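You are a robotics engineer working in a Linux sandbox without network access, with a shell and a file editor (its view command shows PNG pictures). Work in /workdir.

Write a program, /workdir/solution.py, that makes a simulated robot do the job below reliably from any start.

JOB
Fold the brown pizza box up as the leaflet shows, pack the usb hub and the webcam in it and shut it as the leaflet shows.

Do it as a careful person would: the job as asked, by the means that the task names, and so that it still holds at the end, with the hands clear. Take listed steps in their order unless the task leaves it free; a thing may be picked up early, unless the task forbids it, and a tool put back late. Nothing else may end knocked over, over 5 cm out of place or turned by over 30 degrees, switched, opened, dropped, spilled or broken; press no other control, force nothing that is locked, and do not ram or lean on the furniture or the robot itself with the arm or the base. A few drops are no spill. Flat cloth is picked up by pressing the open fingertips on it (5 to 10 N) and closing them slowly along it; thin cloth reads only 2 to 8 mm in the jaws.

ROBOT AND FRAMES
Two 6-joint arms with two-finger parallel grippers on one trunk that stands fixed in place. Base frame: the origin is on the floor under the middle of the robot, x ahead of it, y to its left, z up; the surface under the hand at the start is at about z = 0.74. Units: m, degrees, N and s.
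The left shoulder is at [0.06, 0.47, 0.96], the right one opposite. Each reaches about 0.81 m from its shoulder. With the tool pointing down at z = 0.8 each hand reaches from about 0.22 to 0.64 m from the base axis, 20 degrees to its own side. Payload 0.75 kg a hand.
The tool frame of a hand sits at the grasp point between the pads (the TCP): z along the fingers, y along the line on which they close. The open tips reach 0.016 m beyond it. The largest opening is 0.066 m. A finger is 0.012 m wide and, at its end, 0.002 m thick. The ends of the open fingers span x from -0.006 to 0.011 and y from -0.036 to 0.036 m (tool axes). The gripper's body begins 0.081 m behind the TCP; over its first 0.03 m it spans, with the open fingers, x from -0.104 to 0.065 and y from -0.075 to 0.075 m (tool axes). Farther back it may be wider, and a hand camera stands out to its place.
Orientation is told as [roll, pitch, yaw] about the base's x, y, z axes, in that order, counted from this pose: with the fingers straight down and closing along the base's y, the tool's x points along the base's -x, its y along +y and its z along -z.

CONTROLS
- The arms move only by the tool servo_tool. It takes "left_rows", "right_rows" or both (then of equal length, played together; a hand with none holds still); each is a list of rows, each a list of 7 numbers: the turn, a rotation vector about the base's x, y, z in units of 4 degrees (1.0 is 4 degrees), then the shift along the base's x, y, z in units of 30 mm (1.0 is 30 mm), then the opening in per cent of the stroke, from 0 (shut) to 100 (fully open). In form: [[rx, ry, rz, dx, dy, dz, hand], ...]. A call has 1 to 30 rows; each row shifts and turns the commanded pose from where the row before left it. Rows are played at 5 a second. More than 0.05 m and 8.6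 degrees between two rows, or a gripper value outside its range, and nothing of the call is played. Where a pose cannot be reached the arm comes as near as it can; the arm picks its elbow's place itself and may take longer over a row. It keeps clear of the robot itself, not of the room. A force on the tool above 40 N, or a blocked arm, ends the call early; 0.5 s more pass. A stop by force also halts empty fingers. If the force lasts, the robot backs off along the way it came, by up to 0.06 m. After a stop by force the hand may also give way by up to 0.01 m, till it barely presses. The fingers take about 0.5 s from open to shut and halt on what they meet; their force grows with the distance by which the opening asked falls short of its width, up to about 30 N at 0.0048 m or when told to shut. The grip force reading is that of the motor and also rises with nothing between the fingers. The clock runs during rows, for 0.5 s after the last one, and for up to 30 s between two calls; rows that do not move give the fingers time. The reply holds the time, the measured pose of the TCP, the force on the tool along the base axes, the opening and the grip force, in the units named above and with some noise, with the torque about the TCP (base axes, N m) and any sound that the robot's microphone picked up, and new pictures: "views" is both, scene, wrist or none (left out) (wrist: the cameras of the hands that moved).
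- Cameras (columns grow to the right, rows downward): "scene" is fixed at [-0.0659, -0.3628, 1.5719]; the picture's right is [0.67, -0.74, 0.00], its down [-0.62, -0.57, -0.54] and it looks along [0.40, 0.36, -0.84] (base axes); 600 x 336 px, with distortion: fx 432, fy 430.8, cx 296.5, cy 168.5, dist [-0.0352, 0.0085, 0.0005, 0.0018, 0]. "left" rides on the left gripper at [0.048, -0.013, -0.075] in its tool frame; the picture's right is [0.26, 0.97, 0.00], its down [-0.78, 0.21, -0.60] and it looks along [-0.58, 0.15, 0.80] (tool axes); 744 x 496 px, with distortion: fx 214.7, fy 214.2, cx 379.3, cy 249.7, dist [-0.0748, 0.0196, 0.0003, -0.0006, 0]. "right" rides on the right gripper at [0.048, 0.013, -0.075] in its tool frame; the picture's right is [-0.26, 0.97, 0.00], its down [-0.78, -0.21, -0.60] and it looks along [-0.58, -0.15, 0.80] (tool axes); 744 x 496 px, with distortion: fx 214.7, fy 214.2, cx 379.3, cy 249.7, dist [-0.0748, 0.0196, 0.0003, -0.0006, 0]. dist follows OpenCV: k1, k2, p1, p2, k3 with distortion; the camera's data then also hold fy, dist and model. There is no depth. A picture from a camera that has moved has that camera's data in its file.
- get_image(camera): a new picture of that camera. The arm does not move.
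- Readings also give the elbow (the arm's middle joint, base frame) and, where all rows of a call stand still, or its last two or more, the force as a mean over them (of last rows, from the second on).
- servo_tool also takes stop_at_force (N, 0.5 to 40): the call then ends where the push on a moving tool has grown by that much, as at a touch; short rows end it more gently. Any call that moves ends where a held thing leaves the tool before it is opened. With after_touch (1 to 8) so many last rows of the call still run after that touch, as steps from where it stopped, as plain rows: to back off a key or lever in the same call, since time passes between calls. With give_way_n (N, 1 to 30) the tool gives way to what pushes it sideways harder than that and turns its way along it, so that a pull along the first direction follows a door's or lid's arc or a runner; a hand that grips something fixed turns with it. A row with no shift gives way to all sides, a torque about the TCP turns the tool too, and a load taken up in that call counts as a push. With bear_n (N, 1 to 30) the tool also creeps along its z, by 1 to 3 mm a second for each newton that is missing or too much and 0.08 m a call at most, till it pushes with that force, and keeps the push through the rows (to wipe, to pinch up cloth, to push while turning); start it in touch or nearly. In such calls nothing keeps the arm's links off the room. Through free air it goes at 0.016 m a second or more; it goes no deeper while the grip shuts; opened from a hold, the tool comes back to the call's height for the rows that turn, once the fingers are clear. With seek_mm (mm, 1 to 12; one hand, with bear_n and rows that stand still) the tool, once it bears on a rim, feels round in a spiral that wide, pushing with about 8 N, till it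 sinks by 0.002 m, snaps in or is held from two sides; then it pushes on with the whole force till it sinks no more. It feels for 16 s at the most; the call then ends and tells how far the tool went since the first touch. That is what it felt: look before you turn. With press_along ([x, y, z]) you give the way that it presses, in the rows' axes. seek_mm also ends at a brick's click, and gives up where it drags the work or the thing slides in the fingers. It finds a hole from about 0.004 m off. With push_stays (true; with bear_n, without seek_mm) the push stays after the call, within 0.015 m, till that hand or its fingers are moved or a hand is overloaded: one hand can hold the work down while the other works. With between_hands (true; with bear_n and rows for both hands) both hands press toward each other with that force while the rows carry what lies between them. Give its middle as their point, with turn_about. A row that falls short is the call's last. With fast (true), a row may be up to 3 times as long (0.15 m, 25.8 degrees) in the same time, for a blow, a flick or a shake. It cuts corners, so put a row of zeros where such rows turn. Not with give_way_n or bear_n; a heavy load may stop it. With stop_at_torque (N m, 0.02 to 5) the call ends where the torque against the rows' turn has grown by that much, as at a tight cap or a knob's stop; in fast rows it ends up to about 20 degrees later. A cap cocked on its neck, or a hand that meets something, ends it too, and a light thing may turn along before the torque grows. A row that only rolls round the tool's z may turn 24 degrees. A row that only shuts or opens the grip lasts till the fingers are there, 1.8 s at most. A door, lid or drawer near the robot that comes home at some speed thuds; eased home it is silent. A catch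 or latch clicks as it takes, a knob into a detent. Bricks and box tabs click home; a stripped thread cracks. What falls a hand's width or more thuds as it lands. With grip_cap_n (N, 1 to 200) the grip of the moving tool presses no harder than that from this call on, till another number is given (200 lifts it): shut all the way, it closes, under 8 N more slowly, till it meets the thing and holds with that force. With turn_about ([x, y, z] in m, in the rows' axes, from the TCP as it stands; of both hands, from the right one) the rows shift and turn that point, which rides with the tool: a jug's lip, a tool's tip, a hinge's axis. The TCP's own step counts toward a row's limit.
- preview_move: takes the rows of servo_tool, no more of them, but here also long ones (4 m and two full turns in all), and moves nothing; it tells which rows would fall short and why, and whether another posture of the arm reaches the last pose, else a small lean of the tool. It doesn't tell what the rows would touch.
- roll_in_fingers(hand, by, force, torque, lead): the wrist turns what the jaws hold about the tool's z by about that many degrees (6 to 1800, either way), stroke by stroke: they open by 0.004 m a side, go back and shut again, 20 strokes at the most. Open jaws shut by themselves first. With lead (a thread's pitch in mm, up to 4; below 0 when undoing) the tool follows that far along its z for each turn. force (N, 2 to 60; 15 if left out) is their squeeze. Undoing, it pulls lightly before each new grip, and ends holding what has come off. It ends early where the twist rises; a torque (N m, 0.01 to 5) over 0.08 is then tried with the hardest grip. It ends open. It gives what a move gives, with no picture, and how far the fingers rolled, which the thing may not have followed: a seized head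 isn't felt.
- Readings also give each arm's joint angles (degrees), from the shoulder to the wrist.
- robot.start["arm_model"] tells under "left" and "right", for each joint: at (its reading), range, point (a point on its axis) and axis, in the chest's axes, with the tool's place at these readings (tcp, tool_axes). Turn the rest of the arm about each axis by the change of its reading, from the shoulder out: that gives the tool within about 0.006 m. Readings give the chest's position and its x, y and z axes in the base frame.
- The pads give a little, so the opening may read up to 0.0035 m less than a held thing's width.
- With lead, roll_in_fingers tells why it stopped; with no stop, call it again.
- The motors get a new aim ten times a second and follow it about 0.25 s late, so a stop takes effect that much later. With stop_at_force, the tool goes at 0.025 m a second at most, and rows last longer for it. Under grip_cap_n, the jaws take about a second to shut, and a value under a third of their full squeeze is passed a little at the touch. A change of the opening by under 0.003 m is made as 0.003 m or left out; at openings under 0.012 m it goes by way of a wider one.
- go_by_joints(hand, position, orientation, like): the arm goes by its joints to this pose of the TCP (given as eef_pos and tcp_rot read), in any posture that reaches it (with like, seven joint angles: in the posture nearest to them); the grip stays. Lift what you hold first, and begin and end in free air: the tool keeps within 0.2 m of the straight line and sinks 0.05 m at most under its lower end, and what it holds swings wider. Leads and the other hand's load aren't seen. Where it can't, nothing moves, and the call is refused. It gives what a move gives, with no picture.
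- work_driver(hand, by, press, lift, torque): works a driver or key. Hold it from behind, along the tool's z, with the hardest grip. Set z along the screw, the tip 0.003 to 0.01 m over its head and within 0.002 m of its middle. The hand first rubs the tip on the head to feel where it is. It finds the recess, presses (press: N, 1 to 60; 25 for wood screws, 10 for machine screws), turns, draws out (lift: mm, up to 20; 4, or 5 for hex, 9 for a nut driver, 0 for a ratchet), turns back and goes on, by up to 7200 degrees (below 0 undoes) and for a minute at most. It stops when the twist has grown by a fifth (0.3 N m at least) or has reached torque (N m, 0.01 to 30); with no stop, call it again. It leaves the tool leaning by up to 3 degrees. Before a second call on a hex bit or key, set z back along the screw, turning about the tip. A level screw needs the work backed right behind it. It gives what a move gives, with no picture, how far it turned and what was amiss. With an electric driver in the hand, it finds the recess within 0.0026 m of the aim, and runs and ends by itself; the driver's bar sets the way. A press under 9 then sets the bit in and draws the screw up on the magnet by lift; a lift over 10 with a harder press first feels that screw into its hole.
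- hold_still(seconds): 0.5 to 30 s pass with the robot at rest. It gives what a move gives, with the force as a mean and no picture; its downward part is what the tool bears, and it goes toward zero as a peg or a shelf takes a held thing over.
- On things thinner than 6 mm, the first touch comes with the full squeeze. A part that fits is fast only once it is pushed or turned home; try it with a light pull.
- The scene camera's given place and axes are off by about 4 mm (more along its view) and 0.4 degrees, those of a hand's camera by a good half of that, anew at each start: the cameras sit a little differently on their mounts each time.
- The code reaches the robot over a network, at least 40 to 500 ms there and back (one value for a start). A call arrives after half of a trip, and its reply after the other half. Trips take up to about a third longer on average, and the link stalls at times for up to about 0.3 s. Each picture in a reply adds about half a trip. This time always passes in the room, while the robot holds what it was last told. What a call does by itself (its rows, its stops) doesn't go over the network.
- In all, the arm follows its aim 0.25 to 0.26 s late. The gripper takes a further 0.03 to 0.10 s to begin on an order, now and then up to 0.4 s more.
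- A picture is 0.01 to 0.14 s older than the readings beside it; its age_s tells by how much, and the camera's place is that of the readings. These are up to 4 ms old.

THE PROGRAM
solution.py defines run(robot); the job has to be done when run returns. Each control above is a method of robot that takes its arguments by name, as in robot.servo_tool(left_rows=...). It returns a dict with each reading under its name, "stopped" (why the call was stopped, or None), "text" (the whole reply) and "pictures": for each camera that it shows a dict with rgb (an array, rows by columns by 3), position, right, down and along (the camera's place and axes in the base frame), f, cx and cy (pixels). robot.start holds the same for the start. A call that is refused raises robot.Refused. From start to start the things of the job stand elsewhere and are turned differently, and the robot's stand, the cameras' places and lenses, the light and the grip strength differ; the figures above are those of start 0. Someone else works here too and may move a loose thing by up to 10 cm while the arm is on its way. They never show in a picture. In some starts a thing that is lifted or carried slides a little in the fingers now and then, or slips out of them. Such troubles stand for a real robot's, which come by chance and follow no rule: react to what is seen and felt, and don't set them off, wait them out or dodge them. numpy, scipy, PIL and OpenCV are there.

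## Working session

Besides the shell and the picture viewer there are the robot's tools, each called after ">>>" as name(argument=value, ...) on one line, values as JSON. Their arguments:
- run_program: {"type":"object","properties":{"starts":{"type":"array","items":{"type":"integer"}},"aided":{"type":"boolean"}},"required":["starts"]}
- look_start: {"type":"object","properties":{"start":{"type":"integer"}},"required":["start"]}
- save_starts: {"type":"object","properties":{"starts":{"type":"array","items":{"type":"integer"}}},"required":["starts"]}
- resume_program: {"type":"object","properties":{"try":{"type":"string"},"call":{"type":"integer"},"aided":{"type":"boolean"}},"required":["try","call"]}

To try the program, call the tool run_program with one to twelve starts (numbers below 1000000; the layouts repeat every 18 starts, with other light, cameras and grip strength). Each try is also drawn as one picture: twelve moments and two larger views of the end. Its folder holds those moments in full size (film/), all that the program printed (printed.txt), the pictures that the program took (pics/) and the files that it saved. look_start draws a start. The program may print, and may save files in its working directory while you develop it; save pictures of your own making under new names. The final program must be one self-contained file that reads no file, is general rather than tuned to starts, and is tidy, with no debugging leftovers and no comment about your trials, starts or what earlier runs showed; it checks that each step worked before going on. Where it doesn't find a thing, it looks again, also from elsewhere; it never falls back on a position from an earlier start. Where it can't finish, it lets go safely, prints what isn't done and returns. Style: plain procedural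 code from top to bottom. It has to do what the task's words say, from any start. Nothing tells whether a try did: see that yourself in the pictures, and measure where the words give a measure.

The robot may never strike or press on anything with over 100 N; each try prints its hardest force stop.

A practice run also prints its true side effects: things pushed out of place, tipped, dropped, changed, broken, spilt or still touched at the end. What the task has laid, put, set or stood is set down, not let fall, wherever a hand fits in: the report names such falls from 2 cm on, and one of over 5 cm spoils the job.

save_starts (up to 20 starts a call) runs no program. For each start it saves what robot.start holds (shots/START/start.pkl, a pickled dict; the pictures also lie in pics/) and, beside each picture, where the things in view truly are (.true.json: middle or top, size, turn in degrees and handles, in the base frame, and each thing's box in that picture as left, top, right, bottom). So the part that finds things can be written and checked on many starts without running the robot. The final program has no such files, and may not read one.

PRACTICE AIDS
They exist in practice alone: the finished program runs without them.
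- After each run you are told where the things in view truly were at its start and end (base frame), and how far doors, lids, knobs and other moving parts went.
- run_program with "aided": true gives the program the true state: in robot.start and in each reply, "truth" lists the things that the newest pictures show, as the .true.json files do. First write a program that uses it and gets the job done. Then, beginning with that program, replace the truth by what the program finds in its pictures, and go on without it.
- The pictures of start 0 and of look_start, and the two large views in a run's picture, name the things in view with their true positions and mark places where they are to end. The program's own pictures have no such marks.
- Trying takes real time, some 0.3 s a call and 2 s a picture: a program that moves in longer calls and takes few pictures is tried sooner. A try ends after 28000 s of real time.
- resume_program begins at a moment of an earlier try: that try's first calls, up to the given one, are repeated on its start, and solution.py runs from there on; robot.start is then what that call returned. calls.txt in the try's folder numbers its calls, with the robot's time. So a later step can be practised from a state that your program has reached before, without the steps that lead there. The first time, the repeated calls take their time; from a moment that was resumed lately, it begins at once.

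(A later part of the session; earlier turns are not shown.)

View /workdir/my/a.png

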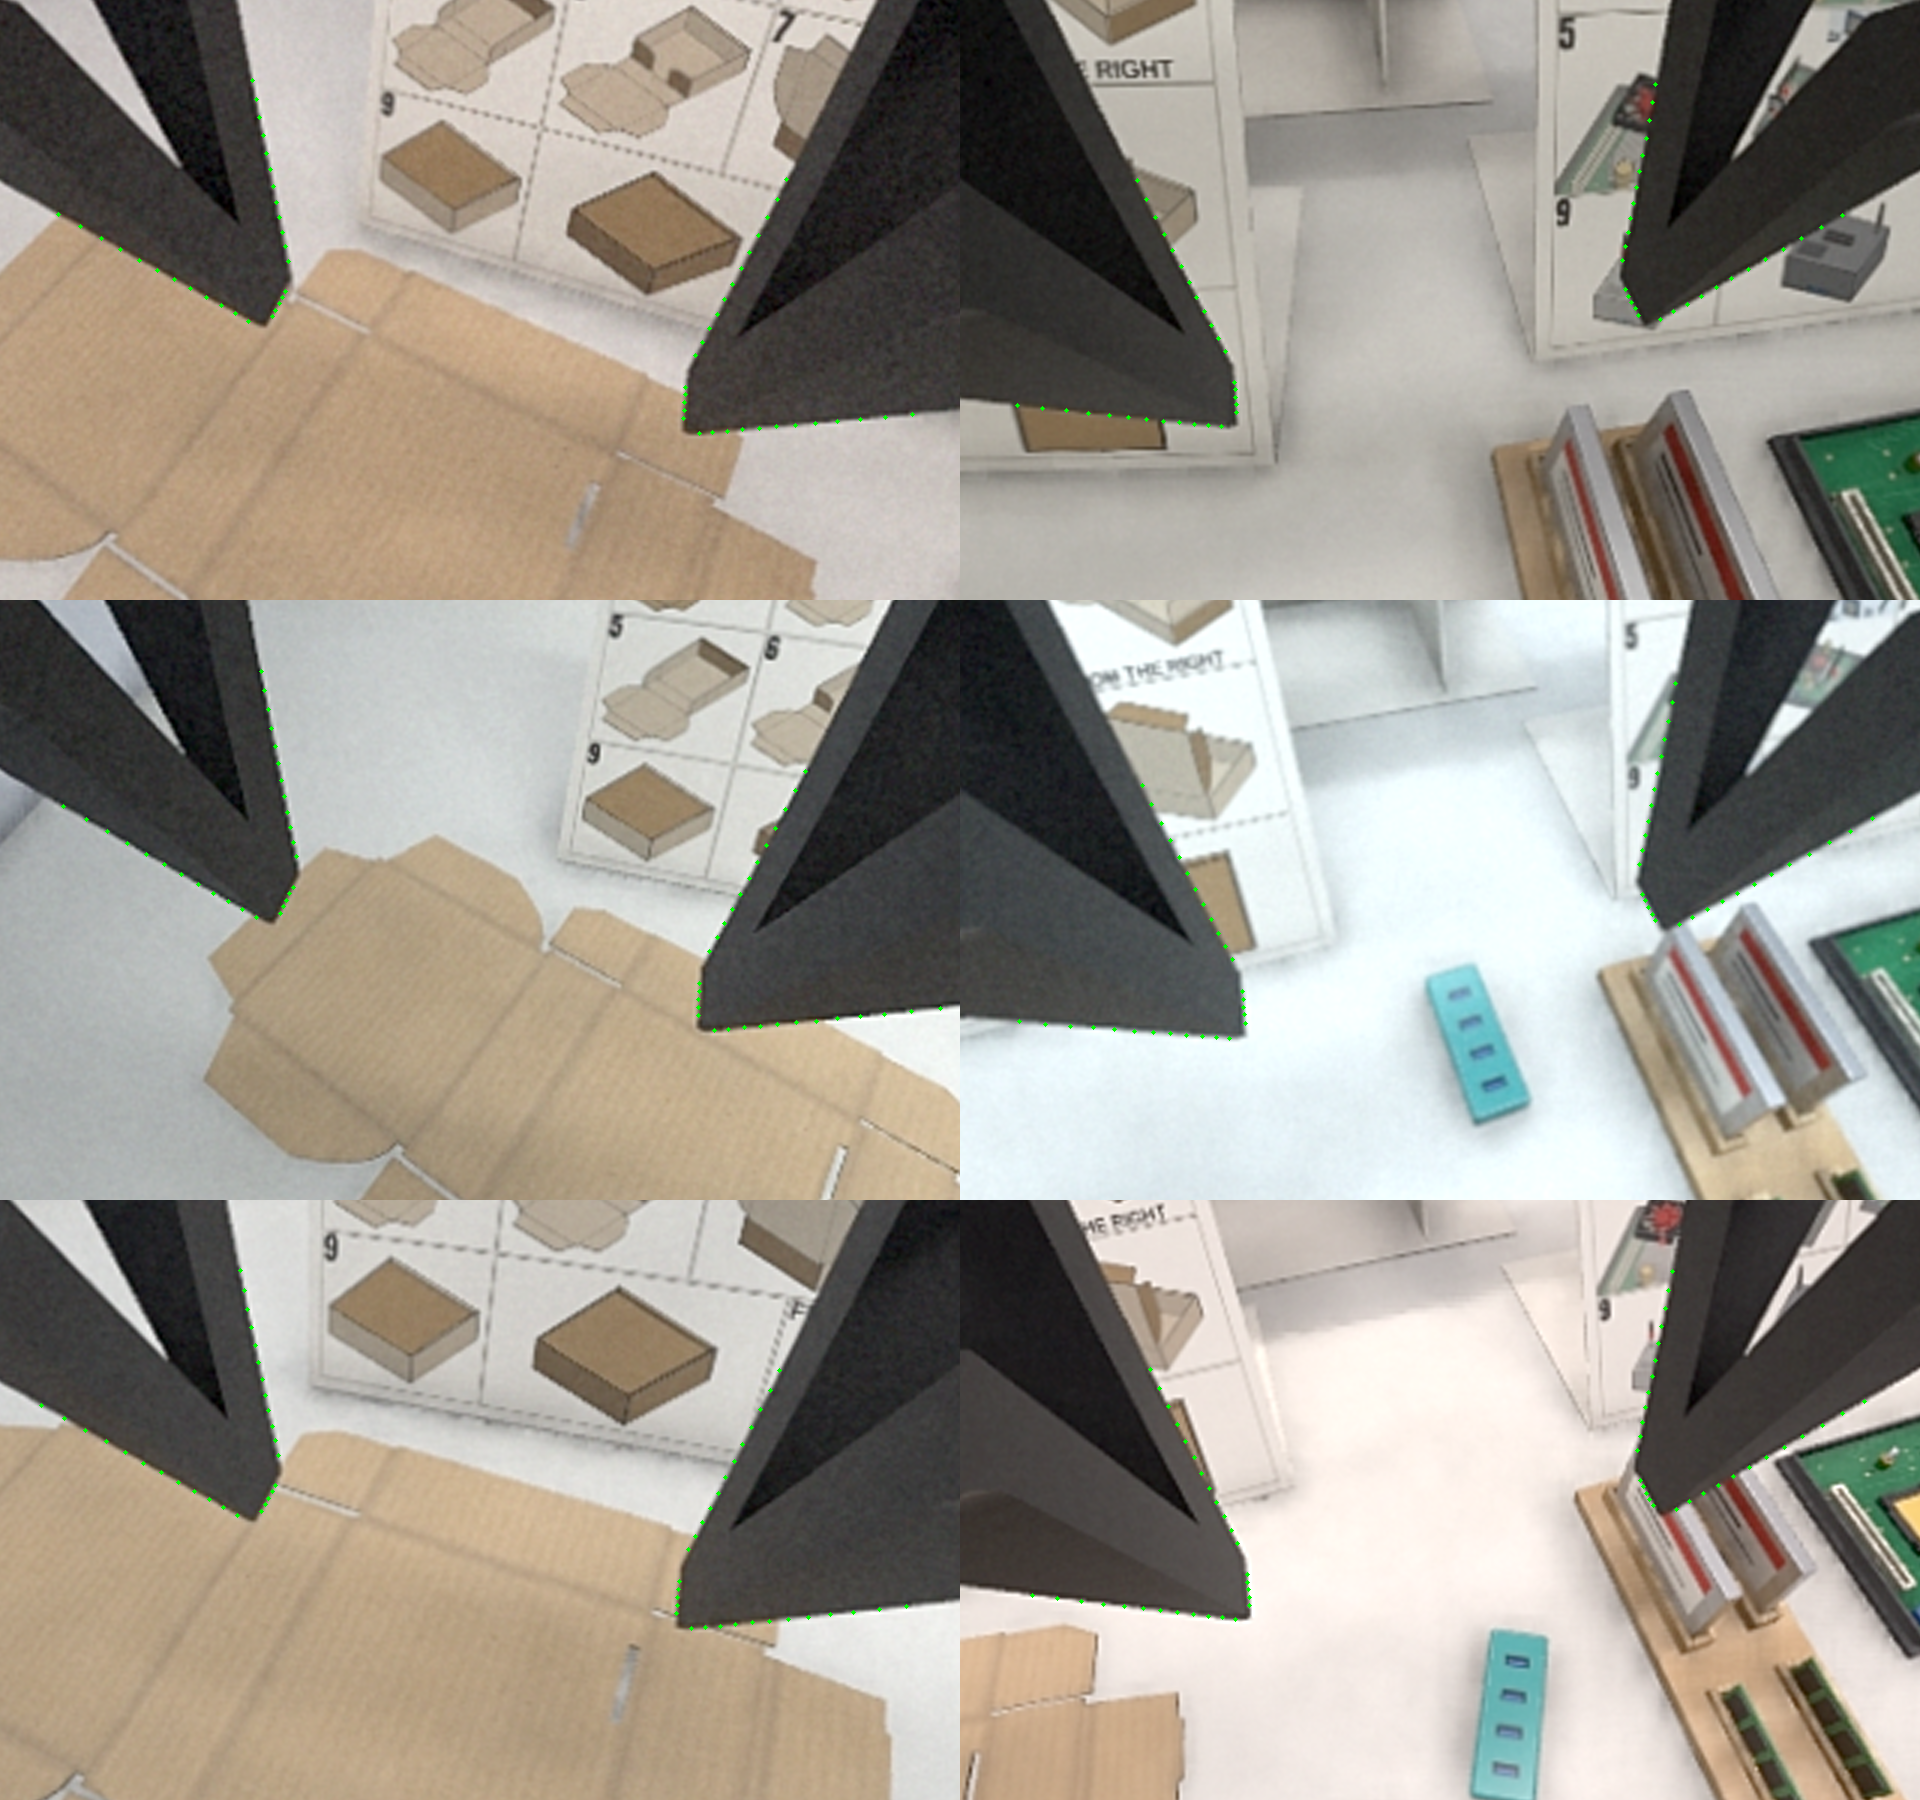

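```bash
cd /workdir; ls dev; wc -l dev/*.py; cat dev/build.sh; cat dev/model.py dev/arm.py
```

```text
an2.py
an3.py
an4.py
an5.py
an6.py
an7.py
an8.py
an9.py
arm.py
base0.py
build.sh
crop.py
dbg.py
fing.py
fit0.py
hand_view.py
lib.py
model.py
move.py
see.py
t1.py
t2.py
t3.py
t4.py
t5.py
t6.py
t7.py
tb.py
test_flat.py
tile.py
vis.py
   20 dev/an2.py
   22 dev/an3.py
   15 dev/an4.py
   18 dev/an5.py
   17 dev/an6.py
   14 dev/an7.py
   16 dev/an8.py
   14 dev/an9.py
   60 dev/arm.py
   36 dev/base0.py
   10 dev/crop.py
  107 dev/dbg.py
   53 dev/fing.py
   59 dev/fit0.py
   21 dev/hand_view.py
   19 dev/lib.py
  128 dev/model.py
  190 dev/move.py
  244 dev/see.py
   14 dev/t1.py
   26 dev/t2.py
   43 dev/t3.py
   27 dev/t4.py
   31 dev/t5.py
   21 dev/t6.py
   23 dev/t7.py
   45 dev/tb.py
   14 dev/test_flat.py
   13 dev/tile.py
   22 dev/vis.py
 1342 total
#!/bin/bash
# build.sh files...   (CP=runs/x/cp_name.pkl embeds a checkpoint)
cd /workdir/dev; cat model.py arm.py see.py move.py "$@" > ../solution.py
if [ -n "$CP" ]; then python3 -c "
import base64,pickle,sys
b=open('/workdir/$CP','rb').read(); open('/workdir/solution.py','a').write('\nBLOB = %r\n' % base64.b64encode(b).decode()); print('resume at call', pickle.loads(b)['n'])"
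else echo "BLOB = None" >> ../solution.py; fi
python3 -c "import ast;ast.parse(open('/workdir/solution.py').read())"
import math
import numpy as np
import cv2
from scipy.spatial.transform import Rotation as Rot

TABLE = 0.74
CARD = 0.003


def mirrored(half):
    return half + [(-x, y) for x, y in half[::-1]]


def make_panels():
    """Panel: parent, a point of its crease, the crease's axis and its outline, in mm on the flat blank."""
    panels = {'base': (None, (0, 0), (1, 0), mirrored([(81.5, -81.5), (81.5, 81.5)]))}
    panels['front'] = ('base', (0, -81.5), (-1, 0), mirrored([(82, -133.5), (82, -81.5)]))
    panels['top'] = ('front', (0, -132.6), (-1, 0), mirrored([(78.5, -139.3), (78.5, -133.5)]))
    panels['inner'] = ('top', (0, -139.3), (-1, 0),
                       mirrored([(27, -188), (28.5, -191), (60, -191), (61.5, -188), (75, -188), (78.5, -139.3)]))
    panels['back'] = ('base', (0, 81.5), (1, 0), mirrored([(82, 81.5), (82, 133.5)]))
    panels['lid'] = ('back', (0, 132.6), (1, 0), mirrored([(77.3, 133.5), (77.3, 286.2)]))
    panels['flap'] = ('lid', (0, 286.2), (1, 0), mirrored([(72, 286.2), (60.5, 328.5)]))
    for tag, s in (('+', 1), ('-', -1)):
        def flip(points):
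            return [(s * x, y) for x, y in points][::s]
        panels['side' + tag] = ('base', (81.5 * s, 0), (0, -s), flip([(81.5, -78.3), (132.5, -78.3), (132.5, 78.3), (81.5, 78.3)]))
        panels['fear' + tag] = ('side' + tag, (0, -78.1), (-1, 0),
                                flip([(84.7, -138.3), (120, -138.3), (130.5, -119), (130.5, -78.3), (84.7, -78.3)]))
        panels['bear' + tag] = ('side' + tag, (0, 78.1), (1, 0),
                                flip([(84.7, 78.3), (130.5, 78.3), (130.5, 117.5), (120.5, 136.5), (84.7, 136.5)]))
        panels['wing' + tag] = ('lid', (77 * s, 0), (0, -s),
                                flip([(77.3, 139.3), (80, 139.5), (94, 146), (107.5, 161), (120, 187), (120, 263.5), (77.3, 280)]))
    return panels


PANELS = make_panels()
NAMES = list(PANELS)
HINGES = NAMES[1:]
SLOTS = [[(x0, -77.6), (x0, -73), (x1, -73), (x1, -77.6)] for x0, x1 in ((26.3, 62.7), (-62.7, -26.3))]


def flat_labels():
    """A map of the flat blank in half millimetres that holds each panel's index, else -1."""
    labels = np.full((1100, 600), -1, np.int32)
    shapes = [(i, PANELS[n][3]) for i, n in enumerate(NAMES)] + [(-1, s) for s in SLOTS]
    for i, outline in shapes:
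        cv2.fillPoly(labels, [np.round((np.array(outline) + (150, 200)) * 2).astype(np.int32)], i)
    return labels


LABELS = flat_labels()


def label_at(xy):
    col = np.clip(np.round(xy[..., 0] * 2000 + 300), 0, 599).astype(int)
    row = np.clip(np.round(xy[..., 1] * 2000 + 400), 0, 1099).astype(int)
    return LABELS[row, col]


def edge_samples(step=5.0):
    """Points along all outlines: panel, place, direction, and the panel across the crease (or -1)."""
    rows = []
    shapes = [(i, PANELS[n][3]) for i, n in enumerate(NAMES)] + [(0, s if s[0][0] < s[2][0] else s[::-1]) for s in SLOTS]
    for i, outline in shapes:
        for a, b in zip(np.array(outline, float), np.roll(np.array(outline, float), -1, 0)):
            length = np.linalg.norm(b - a)
            if length < 8:
                continue
            n = max(1, int((length - 4) / step))
            for t in 2 + (np.arange(n) + 0.5) / n * (length - 4):
                rows.append([i, *(a + (b - a) * t / length) / 1000, *(b - a) / length])
    rows = np.array(rows)
    panel, place, along = rows[:, 0].astype(int), rows[:, 1:3], rows[:, 3:5]
    across = label_at(place + 0.001 * np.c_[along[:, 1], -along[:, 0]])
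    joined = [k >= 0 and (PANELS[NAMES[k]][0] == NAMES[i] or PANELS[NAMES[i]][0] == NAMES[k]) for i, k in zip(panel, across)]
    return panel, place, along, np.where(joined, across, -1)


E_PANEL, E_PLACE, E_ALONG, E_ACROSS = edge_samples()


def turn(axis, degrees):
    axis = np.asarray(axis, float)
    return Rot.from_rotvec(axis / np.linalg.norm(axis) * math.radians(degrees)).as_matrix()


def panel_frames(box, angles):
    """For each panel the turn and shift that take its flat mid-plane to its place in the base frame."""
    frames = {'base': (turn((0, 0, 1), box[2]), np.array([box[0], box[1], TABLE + CARD / 2]))}
    for name in HINGES:
        parent, point, axis, _ = PANELS[name]
        R, p = frames[parent]
        fold = turn((*axis, 0), angles[name])
        point = np.array([*point, 0]) / 1000
        frames[name] = (R @ fold, p + R @ (point - fold @ point))
    return np.array([frames[n][0] for n in NAMES]), np.array([frames[n][1] for n in NAMES])


def cast(frames, origin, rays):
    """The first panel that each ray meets, and after how many ray lengths."""
    Rs, ps = frames
    o = np.einsum('kji,kj->ki', Rs, origin - ps)
    d = np.einsum('kji,nj->kni', Rs, rays)
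    t = -o[:, 2:3] / np.where(np.abs(d[..., 2]) < 1e-9, 1e-9, d[..., 2])
    hit = (label_at(o[:, None, :2] + t[..., None] * d[..., :2]) == np.arange(len(Rs))[:, None]) & (t > 0)
    t = np.where(hit, t, np.inf)
    return np.where(hit.any(0), t.argmin(0), -1), t.min(0)


def project(cam, points):
    d = np.asarray(points, float) - cam['position']
    z = d @ cam['along']
    x, y = d @ cam['right'] / np.maximum(z, 1e-4), d @ cam['down'] / np.maximum(z, 1e-4)
    k1, k2, p1, p2, k3 = cam['dist']
    r2 = np.minimum(x * x + y * y, 9)
    s = 1 + r2 * (k1 + r2 * (k2 + r2 * k3))
    u = x * s + 2 * p1 * x * y + p2 * (r2 + 2 * x * x)
    v = y * s + 2 * p2 * x * y + p1 * (r2 + 2 * y * y)
    uv = np.stack([cam['f'] * u + cam['cx'], cam['fy'] * v + cam['cy']], -1)
    return np.where(((z < 0.005) | (r2 >= 9))[..., None], -1e4, uv)


def rays_of(cam, uv):
    K = np.array([[cam['f'], 0, cam['cx']], [0, cam['fy'], cam['cy']], [0, 0, 1.0]])
    xy = cv2.undistortPointsIter(np.asarray(uv, float).reshape(-1, 1, 2), K, np.asarray(cam['dist'], float), None, None,
                                 (cv2.TERM_CRITERIA_COUNT, 12, 0)).reshape(-1, 2)
    return xy[:, :1] * cam['right'] + xy[:, 1:] * cam['down'] + cam['along']

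DOWN = np.diag([-1.0, 1.0, -1.0])
JOINTS = [0, 1, 3, 4, 5, 6]


def from_angles(roll, pitch, yaw):
    return Rot.from_euler('xyz', [roll, pitch, yaw], degrees=True).as_matrix() @ DOWN


def rotvec(R):
    return Rot.from_matrix(R).as_rotvec()


def from_rotvec(v):
    return Rot.from_rotvec(v).as_matrix()


def spin(axis, radians):
    x, y, z = axis
    K = np.array([[0, -z, y], [z, 0, -x], [-y, x, 0]])
    return np.eye(3) + math.sin(radians) * K + (1 - math.cos(radians)) * K @ K


class Arm:
    """The chain of one arm in the base frame; joint angles are in radians."""

    def __init__(self, start, hand):
        model, chest = start['arm_model'][hand], np.array(start['chest position'])
        axes = np.array(start['chest axes'], float)
        self.zero = np.radians(model['at'])[JOINTS]
        self.limits = np.radians(model['range'])[JOINTS]
        self.points = np.array(model['point'])[JOINTS] @ axes + chest
        self.axes = np.array(model['axis'])[JOINTS] @ axes
        self.axes /= np.linalg.norm(self.axes, axis=1)[:, None]
        self.tcp = np.array(model['tcp']) @ axes + chest
        self.tool = Rot.from_matrix((np.array(model['tool_axes']) @ axes).T).as_matrix()

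    def forward(self, q):
        """The TCP, the tool's axes, the Jacobian and the joints' places."""
        R, p, axes, points = np.eye(3), np.zeros(3), [], []
        for axis, point, angle in zip(self.axes, self.points, q - self.zero):
            axes.append(R @ axis)
            points.append(p + R @ point)
            R = R @ spin(axis, angle)
            p = points[-1] - R @ point
        tcp = p + R @ self.tcp
        axes, points = np.array(axes), np.array(points)
        return tcp, R @ self.tool, np.r_[np.cross(axes, tcp - points).T, axes.T], points

    def solve(self, p, R, q):
        """Joint angles near q for this pose, and how far (m) they miss it."""
        for _ in range(40):
            at, axes, J, _ = self.forward(q)
            miss = np.r_[p - at, 0.2 * rotvec(R @ axes.T)]
            if np.linalg.norm(miss) < 5e-5:
                break
            J = J * np.array([1, 1, 1, 0.2, 0.2, 0.2])[:, None]
            step = np.linalg.solve(J.T @ J + 1e-5 * np.eye(6), J.T @ miss)
            q = np.clip(q + step * min(1, 0.4 / np.abs(step).max()), self.limits[:, 0], self.limits[:, 1])
        return q, np.linalg.norm(miss)
```

```bash
cd /workdir; cat dev/see.py dev/move.py
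```

```text
HANDS = ('left', 'right')
BOX, FOLDS = slice(0, 3), slice(3, 17)
ERRORS = {'left': slice(17, 41), 'right': slice(41, 65), 'scene': slice(65, 71)}
# A hand's errors: joint zeros, turn and shift of the shoulder, of the camera on its mount, and a local rest.
HAND_SPREAD = np.array([0.02, 0.03, 0.03, 0.04, 0.04, 0.04] + [0.012] * 3 + [0.006] * 3
                       + [0.004] * 3 + [0.002] * 3 + [0.003] * 3 + [0.0007] * 3)
SPREAD = np.r_[np.zeros(17), HAND_SPREAD, HAND_SPREAD, [0.007] * 3, [0.004] * 3]


class World:
    """One estimate with its covariance: the box's x, y and yaw, its folds, and the errors of arms and cameras."""
    x = np.zeros(len(SPREAD))
    cov = np.diag(SPREAD ** 2)
    white = {}


def doubt(index, spread, value=None):
    """Forgets what is known of some entries, but for a value and its spread."""
    index = np.arange(len(World.x))[index]
    World.cov[index, :] = 0
    World.cov[:, index] = 0
    World.cov[index, index] = np.square(spread)
    if value is not None:
        World.x[index] = value


def loosen(index, spread):
    index = np.arange(len(World.x))[index]
    World.cov[index, index] += np.square(spread)


def slot(hinge):
    return FOLDS.start + HINGES.index(hinge)


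def fold(hinge):
    return World.x[slot(hinge)]


def frames_now(**folds):
    return panel_frames(World.x[BOX], dict(zip(HINGES, World.x[FOLDS]), **folds))


def true_tool(hand, q):
    """Where the TCP truly is at these joint readings, the tool's axes and the Jacobian."""
    arm, e = Robot.arms[hand], World.x[ERRORS[hand]]
    p, R, J, _ = arm.forward(q + e[:6])
    stand = from_rotvec(e[6:9])
    return arm.points[1] + stand @ (p - arm.points[1]) + e[9:12] + e[21:24], from_rotvec(e[18:21]) @ stand @ R, J


def descends(name, hinge):
    return name == hinge or (name != 'base' and descends(PANELS[name][0], hinge))


CARRIES = np.array([[descends(n, h) for h in HINGES] for n in NAMES])


def learn_white(name, cam):
    """The colour of the table in this camera, from the commonest bright tint on the table's plane."""
    h, w = cam['rgb'].shape[:2]
    v, u = np.mgrid[2:h:5, 2:w:5].reshape(2, -1)
    rays = rays_of(cam, np.c_[u, v])
    spot = cam['position'] + rays * ((TABLE - cam['position'][2]) / np.minimum(rays[:, 2:], -1e-3))
    colour = cv2.blur(cam['rgb'], (5, 5))[v, u].astype(float) + 1
    keep = (spot[:, 0] > 0.15) & (spot[:, 0] < 0.65) & (np.abs(spot[:, 1] - 0.1) < 0.5)
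    colour = colour[keep]
    colour = colour[colour[:, 2] >= np.percentile(colour[:, 2], 85)]
    World.white[name] = np.median(colour / colour[:, 1:2], 0)


def prepare(name, reply):
    """A camera's picture in a reply, with maps of how brown and how light each pixel is."""
    cam = reply['pictures'][name]
    rgb = cv2.GaussianBlur(cam['rgb'].astype(np.float32), (0, 0), 0.8) / World.white[name].astype(np.float32)
    view = dict(cam, name=name, balanced=rgb, tint=rgb[..., 0] - rgb[..., 2], light=rgb.mean(2))
    if name in HANDS:
        p, R = read_pose(name, reply)
        view['q'] = read_joints(name, reply)
        view['mount'] = R.T @ np.array([cam['position'] - p, cam['right'], cam['down'], cam['along']]).T
    return view


def cardness(tint, light):
    """+1 on card, -1 on bright grey, 0 where it is too dark to tell."""
    return np.clip((tint / (light + 2) - 0.2) / 0.12, -1, 1) * np.clip((light - 38) / 14, 0, 1)


def sample(image, uv):
    flat = uv.reshape(-1, uv.shape[-2], 2).astype(np.float32)
    out = cv2.remap(image, flat[..., 0], flat[..., 1], cv2.INTER_LINEAR, borderMode=cv2.BORDER_CONSTANT, borderValue=0)
    return out.reshape(uv.shape[:-1] + image.shape[2:])


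def true_camera(view):
    """The camera as estimated; 'levers' tells how each of its errors turns and shifts it."""
    e = World.x[ERRORS[view['name']]]
    if view['name'] == 'scene':
        place, axes = view['position'] + e[3:], from_rotvec(e[:3]) @ np.array([view['right'], view['down'], view['along']]).T
        levers = np.eye(6)
    else:
        p, R, J = true_tool(view['name'], view['q'])
        place, axes = p + R @ (view['mount'][:, 0] + e[15:18]), R @ from_rotvec(e[12:15]) @ view['mount'][:, 1:]
        eye, none = np.eye(3), np.zeros((3, 3))
        shoulder = Robot.arms[view['name']].points[1]
        levers = np.block([[J[3:], eye, none, R, none, eye, none],
                           [J[:3] + np.cross(J[3:].T, place - p).T, np.cross(eye, place - shoulder).T, eye, none, R,
                            np.cross(eye, place - p).T, eye]])
    return dict(view, position=place, right=axes[:, 0], down=axes[:, 1], along=axes[:, 2], levers=levers)


def table_map(view, image, height=TABLE, step=0.004):
    """An image laid onto a level plane; rows run along x from 0, columns along y from -0.5."""
    x, y = np.mgrid[0:0.8:step, -0.5:0.75:step]
    return sample(image, project(true_camera(view), np.stack([x, y, np.full_like(x, height)], -1)))


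def find_blank(views):
    """Slides and turns the blank's outline over the brown on the table; gives the share that fits."""
    step, half = 0.004, 90
    seen = np.clip(sum(table_map(v, cardness(v['tint'], v['light']), TABLE + CARD) for v in views), -1, 1)
    seen = cv2.copyMakeBorder(seen, half, half, half, half, cv2.BORDER_CONSTANT, value=0)
    grid = np.moveaxis(np.mgrid[-half:half + 1, -half:half + 1], 0, -1) * step
    best = (-1, None)
    for yaw in range(-180, 180, 3):
        inside = (label_at(grid @ turn((0, 0, 1), yaw)[:2, :2]) >= 0).astype(np.float32)
        shape = 2 * inside - cv2.dilate(inside, np.ones((9, 9)))
        score = cv2.matchTemplate(seen, shape, cv2.TM_CCORR) / np.abs(shape).sum()
        i, j = np.unravel_index(score.argmax(), score.shape)
        if score[i, j] > best[0]:
            best = (score[i, j], np.array([i * step, j * step - 0.5, yaw]))
    doubt(BOX, (0.012, 0.012, 3), best[1])
    return best[0]


def visible_edges(cam, frames):
    """The model's edge points that this camera sees: panel, place, pixel, outward normal and kind.

    Kind 0 stands against something else than card, 1 against card, and 2 is a crease that is nearly flat."""
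    Rs, ps = frames
    R, eye = Rs[E_PANEL], cam['position']
    mid = ps[E_PANEL] + np.einsum('nij,nj->ni', R[:, :, :2], E_PLACE)
    along = np.einsum('nij,nj->ni', R[:, :, :2], E_ALONG)
    face = R[:, :, 2] * np.sign(np.einsum('ni,ni->n', R[:, :, 2], eye - mid))[:, None]
    out = np.cross(along, R[:, :, 2])
    sight = (eye - mid) / np.linalg.norm(eye - mid, axis=1)[:, None]
    crease = E_ACROSS >= 0
    shows_cut = (np.einsum('ni,ni->n', out, sight) > 0) & ~crease
    point = mid + face * np.where(shows_cut, -CARD / 2, CARD / 2)[:, None]
    uv = project(cam, point)
    tangent = project(cam, point + 0.001 * along) - uv
    size = np.linalg.norm(tangent, axis=1)
    normal = np.c_[tangent[:, 1], -tangent[:, 0]] / np.maximum(size, 1e-6)[:, None]
    normal *= np.sign(np.einsum('ni,ni->n', normal, project(cam, point + 0.001 * out) - uv) + 1e-12)[:, None]
    h, w = cam['rgb'].shape[:2]
    ok = (uv[:, 0] > 4) & (uv[:, 0] < w - 5) & (uv[:, 1] > 4) & (uv[:, 1] < h - 5) & (size > 0.15)
    index = np.flatnonzero(ok)
    if len(index) == 0:
        return index, point[index], uv[index], normal[index], index
    first, reach = cast(frames, eye, mid[index] - 0.0015 * out[index] - eye)
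    shown = (first == E_PANEL[index]) | ((1 - reach) * np.linalg.norm(mid[index] - eye, axis=1) < 0.0025)
    beyond, _ = cast(frames, eye, rays_of(cam, uv[index] + 3 * normal[index]))
    bend = np.einsum('ni,ni->n', R[index, :, 2], Rs[E_ACROSS[index], :, 2])
    kind = np.where(beyond < 0, 0, np.where(crease[index] & (bend > 0.95), 2, 1))
    twice = crease[index] & (beyond == E_ACROSS[index]) & (E_ACROSS[index] > E_PANEL[index])
    keep = shown & ~twice
    index = index[keep]
    return E_PANEL[index], point[index], uv[index], normal[index], kind[keep]


def edge_strength(view, uv, normal, kind, reach):
    """How much the picture looks like each edge, at each whole pixel along its normal."""
    offsets = np.arange(-reach - 4, reach + 5)
    tangent = np.c_[-normal[:, 1], normal[:, 0]]
    spots = uv[:, None, None] + normal[:, None, None] * offsets[:, None] + tangent[:, None, None] * np.array([-2, 0, 2])[:, None, None]
    tint, light = sample(view['tint'], spots).mean(1), sample(view['light'], spots).mean(1)
    n = 2 * reach + 1

    def at(a, shift):
        return a[:, 4 + shift:4 + shift + n]
    card = cardness(tint, light)
    inner, outer = (at(card, -3) + at(card, -4)) / 2, np.minimum(at(card, 2), np.minimum(at(card, 3), at(card, 4)))
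    against_table = (at(tint, -1) - at(tint, 1)) / (0.2 * at(light, -3) + 4) * np.clip(inner * 2, 0, 1) * np.clip(-outer * 2, 0, 1)
    both = np.clip(2 * np.minimum(at(card, -3), at(card, 3)), 0, 1)
    against_card = np.abs(at(light, -1) - at(light, 1)) / (0.1 * at(light, 0) + 3) * both
    line = (np.minimum(at(light, -4), at(light, 4)) - at(light, 0)) / (0.08 * at(light, 0) + 2) * both
    return np.choose(kind[:, None], [against_table, against_card, line])


def match_edges(cam, frames, reach):
    """For each visible edge point, how far along its normal the picture has that edge, and how surely."""
    panel, point, uv, normal, kind = visible_edges(cam, frames)
    if len(panel) == 0:
        return panel, point, uv, normal, np.zeros(0), np.zeros(0)
    strength = edge_strength(cam, uv, normal, kind, reach + 1)
    offsets = np.arange(-reach, reach + 1)
    peaks = (strength[:, 1:-1] >= strength[:, :-2]) & (strength[:, 1:-1] >= strength[:, 2:])
    best = (np.minimum(strength[:, 1:-1], 1) * peaks * (1 - 0.5 * np.abs(offsets) / reach)).argmax(1)
    rows = np.arange(len(best))
    a, b, c = strength[rows, best], strength[rows, best + 1], strength[rows, best + 2]
    offset = offsets[best] + np.clip(0.5 * (a - c) / np.minimum(a - 2 * b + c, -1e-6), -0.5, 0.5)
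    sure = np.clip((b - 0.25) / 0.4, 0, 1) * peaks[rows, best] * np.choose(kind, [1.0, 0.5 * (reach <= 8), 0.3 * (reach <= 4)])
    return panel, point, uv, normal, offset, sure


def hinge_lines(frames):
    Rs, ps = frames
    axes = np.array([Rs[NAMES.index(h)] @ (*PANELS[h][2], 0) for h in HINGES])
    points = np.array([ps[NAMES.index(h)] + Rs[NAMES.index(h)] @ (*PANELS[h][1], 0) / 1000 for h in HINGES])
    return axes, points


def fit(views, reaches=(16, 10, 6, 4, 3, 3)):
    """Updates the estimate till the model's edges lie on those of the pictures.

    Gives how many edge points agree at the end, and how many were in sight."""
    prior, size = World.x.copy(), len(World.x)
    for reach in reaches:
        frames = frames_now()
        axes, pivots = hinge_lines(frames)
        blocks = []
        for view in views:
            cam = true_camera(view)
            panel, point, uv, normal, offset, sure = match_edges(cam, frames, reach)
            pull = np.stack([np.einsum('ni,ni->n', project(cam, point + 1e-4 * e) - uv, normal) / 1e-4 for e in np.eye(3)], 1)
            J = np.zeros((len(panel), size))
            J[:, :2] = pull[:, :2]
            J[:, 2] = np.radians(np.cross(point - (*World.x[:2], 0), pull)[:, 2])
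            J[:, FOLDS] = np.radians(np.einsum('nhi,hi->nh', np.cross(point[:, None] - pivots, pull[:, None]), axes)) * CARRIES[panel]
            J[:, ERRORS[view['name']]] = -np.c_[np.cross(point - cam['position'], pull), pull] @ cam['levers']
            blocks.append((J, offset, sure))
        J, offset, sure = (np.concatenate(b) for b in zip(*blocks))
        miss = offset
        offset = offset + J @ (World.x - prior)
        for scale in (reach, reach / 2, reach / 4, max(reach / 6, 0.8)):
            weight = sure / (1 + (miss / scale) ** 2) ** 2 / (1 + reach / 3) ** 2
            cov = np.linalg.solve(np.eye(size) + World.cov @ (J.T @ (J * weight[:, None])), World.cov)
            change = cov @ (J.T @ (weight * offset))
            miss = offset - J @ change
        World.x = prior + change
    World.cov = (cov + cov.T) / 2
    return float(np.sum(sure * (np.abs(miss) < 1.5))), len(sure)


FRICTION = np.radians([0.15, 0.75, 0.34, 0.18, 0.25, 0.2])
STIFFNESS = np.array([50.0, 230.0, 200.0, 12.0, 37.0, 10.0])
TIP = np.array([0.002, 0.0, 0.016])
STROKE = 0.066


class Trouble(Exception):
    """A step could not be done."""


class Robot:
    """The link to the robot, its last reply, and for each hand what it was last told."""
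    link, reply = None, None
    arms, command, aim, way, bias, grip = {}, {}, {}, {}, {}, {}


def read_pose(hand, reply):
    return np.array(reply[hand + '_eef_pos'], float), from_angles(*reply[hand + '_tcp_rot'])


def read_joints(hand, reply):
    return Robot.arms[hand].solve(*read_pose(hand, reply), np.radians(reply[hand + '_joint angles'])[JOINTS])[0]


def connect(robot):
    Robot.link, Robot.reply = robot, robot.start
    for hand in HANDS:
        Robot.arms[hand] = Arm(robot.start, hand)
        Robot.grip[hand] = min(100.0, 100 * robot.start[hand + '_gripper_width'] / STROKE)
        Robot.bias[hand] = np.zeros(6)
        resync(hand)


def resync(hand):
    Robot.command[hand] = read_pose(hand, Robot.reply)
    Robot.aim[hand] = read_joints(hand, Robot.reply)
    Robot.way[hand] = np.zeros(6)


def tip_now(hand):
    """The point between the fingertips' ends and the tool's axes, as they truly are."""
    p, R, _ = true_tool(hand, read_joints(hand, Robot.reply))
    return p + R @ TIP, R


def joints_for(hand, tip, R, q):
    """Joint readings near q that truly put the fingertips at this pose, and how far (m) they miss it."""
    arm, e = Robot.arms[hand], World.x[ERRORS[hand]]
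    stand = from_rotvec(e[6:9])
    p = arm.points[1] + stand.T @ (tip - R @ TIP - arm.points[1] - e[9:12] - e[21:24])
    q, miss = arm.solve(p, stand.T @ from_rotvec(-e[18:21]) @ R, q + e[:6])
    return q - e[:6], miss


def aimed_tip(hand):
    p, R, _ = true_tool(hand, Robot.aim[hand])
    return p + R @ TIP, R


def rows_along(hand, path):
    """Rows for a list of (joints, force on the work, opening); each joint is led by its friction and its load."""
    arm, rows = Robot.arms[hand], []
    for q, force, grip in path:
        step = q - Robot.aim[hand]
        Robot.way[hand] = np.clip(Robot.way[hand] + step / np.radians(0.15), -1, 1)
        load = arm.forward(q)[2][:3].T @ force / STIFFNESS
        p, R, _, _ = arm.forward(q + Robot.way[hand] * FRICTION - Robot.bias[hand] + load)
        shift, swing = p - Robot.command[hand][0], np.degrees(rotvec(R @ Robot.command[hand][1].T))
        parts = int(max(np.linalg.norm(shift) / 0.048, np.linalg.norm(swing) / 8.4)) + 1
        rows += [[*(swing / 4 / parts), *(shift / 0.03 / parts), grip]] * parts
        Robot.command[hand], Robot.aim[hand], Robot.grip[hand] = (p, R), q, grip
    return rows


def play(paths, views=None, **options):
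    """Plays paths of one hand or both together."""
    rows = {hand: rows_along(hand, path) for hand, path in paths.items()}
    count = max(len(r) for r in rows.values())
    for hand in rows:
        rows[hand] += [[0.0] * 6 + [Robot.grip[hand]]] * (count - len(rows[hand]))
    for first in range(0, count, 30):
        call = {hand + '_rows': [[float(v) for v in row] for row in r[first:first + 30]] for hand, r in rows.items()}
        if views and first + 30 >= count:
            call['views'] = views
        Robot.reply = Robot.link.servo_tool(**call, **options)
        trace(paths, call)
        if Robot.reply['stopped'] or 'out of reach' in Robot.reply['text']:
            for hand in rows:
                resync(hand)
            raise Trouble('a move was cut short: %s' % (Robot.reply['stopped'] or 'out of reach'))


def line(hand, stations, speed=0.06, start=None):
    """A path of straight stretches through stations: dicts with any of tip, axes, force, grip and rows."""
    q, force, grip = start or (Robot.aim[hand], np.zeros(3), Robot.grip[hand])
    p, R, _ = true_tool(hand, q)
    tip, path = p + R @ TIP, []
    for station in stations:
        to_tip, to_R = np.array(station.get('tip', tip), float), station.get('axes', R)
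        to_force, grip = np.array(station.get('force', force), float), station.get('grip', grip)
        swing = rotvec(to_R @ R.T)
        length = max(np.linalg.norm(to_tip - tip), 0.2 * np.linalg.norm(swing))
        count = max(station.get('rows', 1), math.ceil(length / station.get('speed', speed) * 5))
        for t in np.arange(1, count + 1) / count:
            q, miss = joints_for(hand, tip + t * (to_tip - tip), from_rotvec(t * swing) @ R, q)
            if miss > 0.002 or q[4] < math.radians(8):
                raise Trouble('the %s hand cannot reach %s' % (hand, np.round(to_tip, 3)))
            path.append((q, force + t * (to_force - force), grip))
        tip, R, force = to_tip, to_R, to_force
    return path


def posture_for(hand, tip, R):
    """Joint readings for a pose with the elbow up and the wrist bent the usual way, or None."""
    arm = Robot.arms[hand]
    wrist = tip - 0.216 * R[:, 2] - arm.points[1]
    q = np.array([math.atan2(wrist[1], wrist[0]) * arm.axes[0, 2], 0.4, 1.7, 0.0, 0.0, 0.0])
    for _ in range(8):
        _, _, J, points = arm.forward(q)
        levers = np.cross(J[3:, :3].T, points[4] - points[:3]).T
        q[:3] += np.clip(np.linalg.lstsq(levers, wrist + arm.points[1] - points[4], rcond=None)[0], -0.4, 0.4)
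    _, straight, J, _ = arm.forward(q)
    local = straight.T @ R
    sense = np.sign(J[3:, 3:].T @ straight).T
    roll, bend, twist = Rot.from_matrix(local).as_euler('ZYZ')
    q[3:] = roll * sense[2, 0], bend * sense[1, 1], twist * sense[2, 2]
    q, miss = joints_for(hand, tip, R, np.clip(q, arm.limits[:, 0], arm.limits[:, 1]))
    return q if miss < 0.001 and q[4] > math.radians(12) else None


def sweep(hand, goals, grip=None, start=None):
    """A path that is straight in the joints from goal to goal."""
    arm, q, path = Robot.arms[hand], Robot.aim[hand] if start is None else start, []
    for goal in goals:
        (p, R, _, _), (to_p, to_R, _, _) = arm.forward(q), arm.forward(goal)
        count = math.ceil(max(np.linalg.norm(to_p - p) / 0.03, np.linalg.norm(rotvec(to_R @ R.T)) / 0.11,
                              np.abs(goal - q).max() / 0.13, 1))
        path += [(q + (goal - q) * k / count, np.zeros(3), Robot.grip[hand] if grip is None else grip) for k in range(1, count + 1)]
        q = goal
    return path


def learn_bias(hand):
    """After a free move, takes what the joints lack of their aim into the next commands."""
    Robot.bias[hand] = Robot.bias[hand] + (read_joints(hand, Robot.reply) - Robot.aim[hand])
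    Robot.aim[hand] = read_joints(hand, Robot.reply)


def settle(hand, tip, R, within=0.002, tries=3):
    """Corrects a hand in free air till its fingertips are at this pose."""
    for _ in range(tries):
        learn_bias(hand)
        if np.linalg.norm(tip_now(hand)[0] - tip) < within:
            return
        play({hand: line(hand, [dict(tip=tip, axes=R)])})
    learn_bias(hand)


def look(*cameras, reaches=(16, 10, 6, 4, 3, 3)):
    """Takes new pictures, where the last reply has none, and fits the estimate to them."""
    views = []
    for name in cameras:
        if name not in Robot.reply.get('pictures', {}):
            Robot.reply = dict(Robot.reply, pictures=dict(Robot.reply.get('pictures', {}), **Robot.link.get_image(camera=name)['pictures']))
        if name in HANDS:
            rest = slice(ERRORS[name].start + 18, ERRORS[name].stop)
            doubt(rest, HAND_SPREAD[18:], 0)
        views.append(prepare(name, Robot.reply))
    result = fit(views, reaches)
    shown(views, result)
    return views


def axes_of(pointing, camera_side):
    """Tool axes with the fingers along pointing and the hand's camera toward camera_side."""
    z = np.asarray(pointing, float) / np.linalg.norm(pointing)
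    y = np.cross(z, camera_side)
    y /= np.linalg.norm(y)
    return np.array([np.cross(y, z), y, z]).T


def box_axes():
    return turn((0, 0, 1), World.x[2])


def at(x, y, z):
    """A point given in mm from the middle of the box's floor on the table, in the base frame."""
    return np.array([World.x[0], World.x[1], TABLE]) + box_axes() @ (x, y, z) / 1000
```

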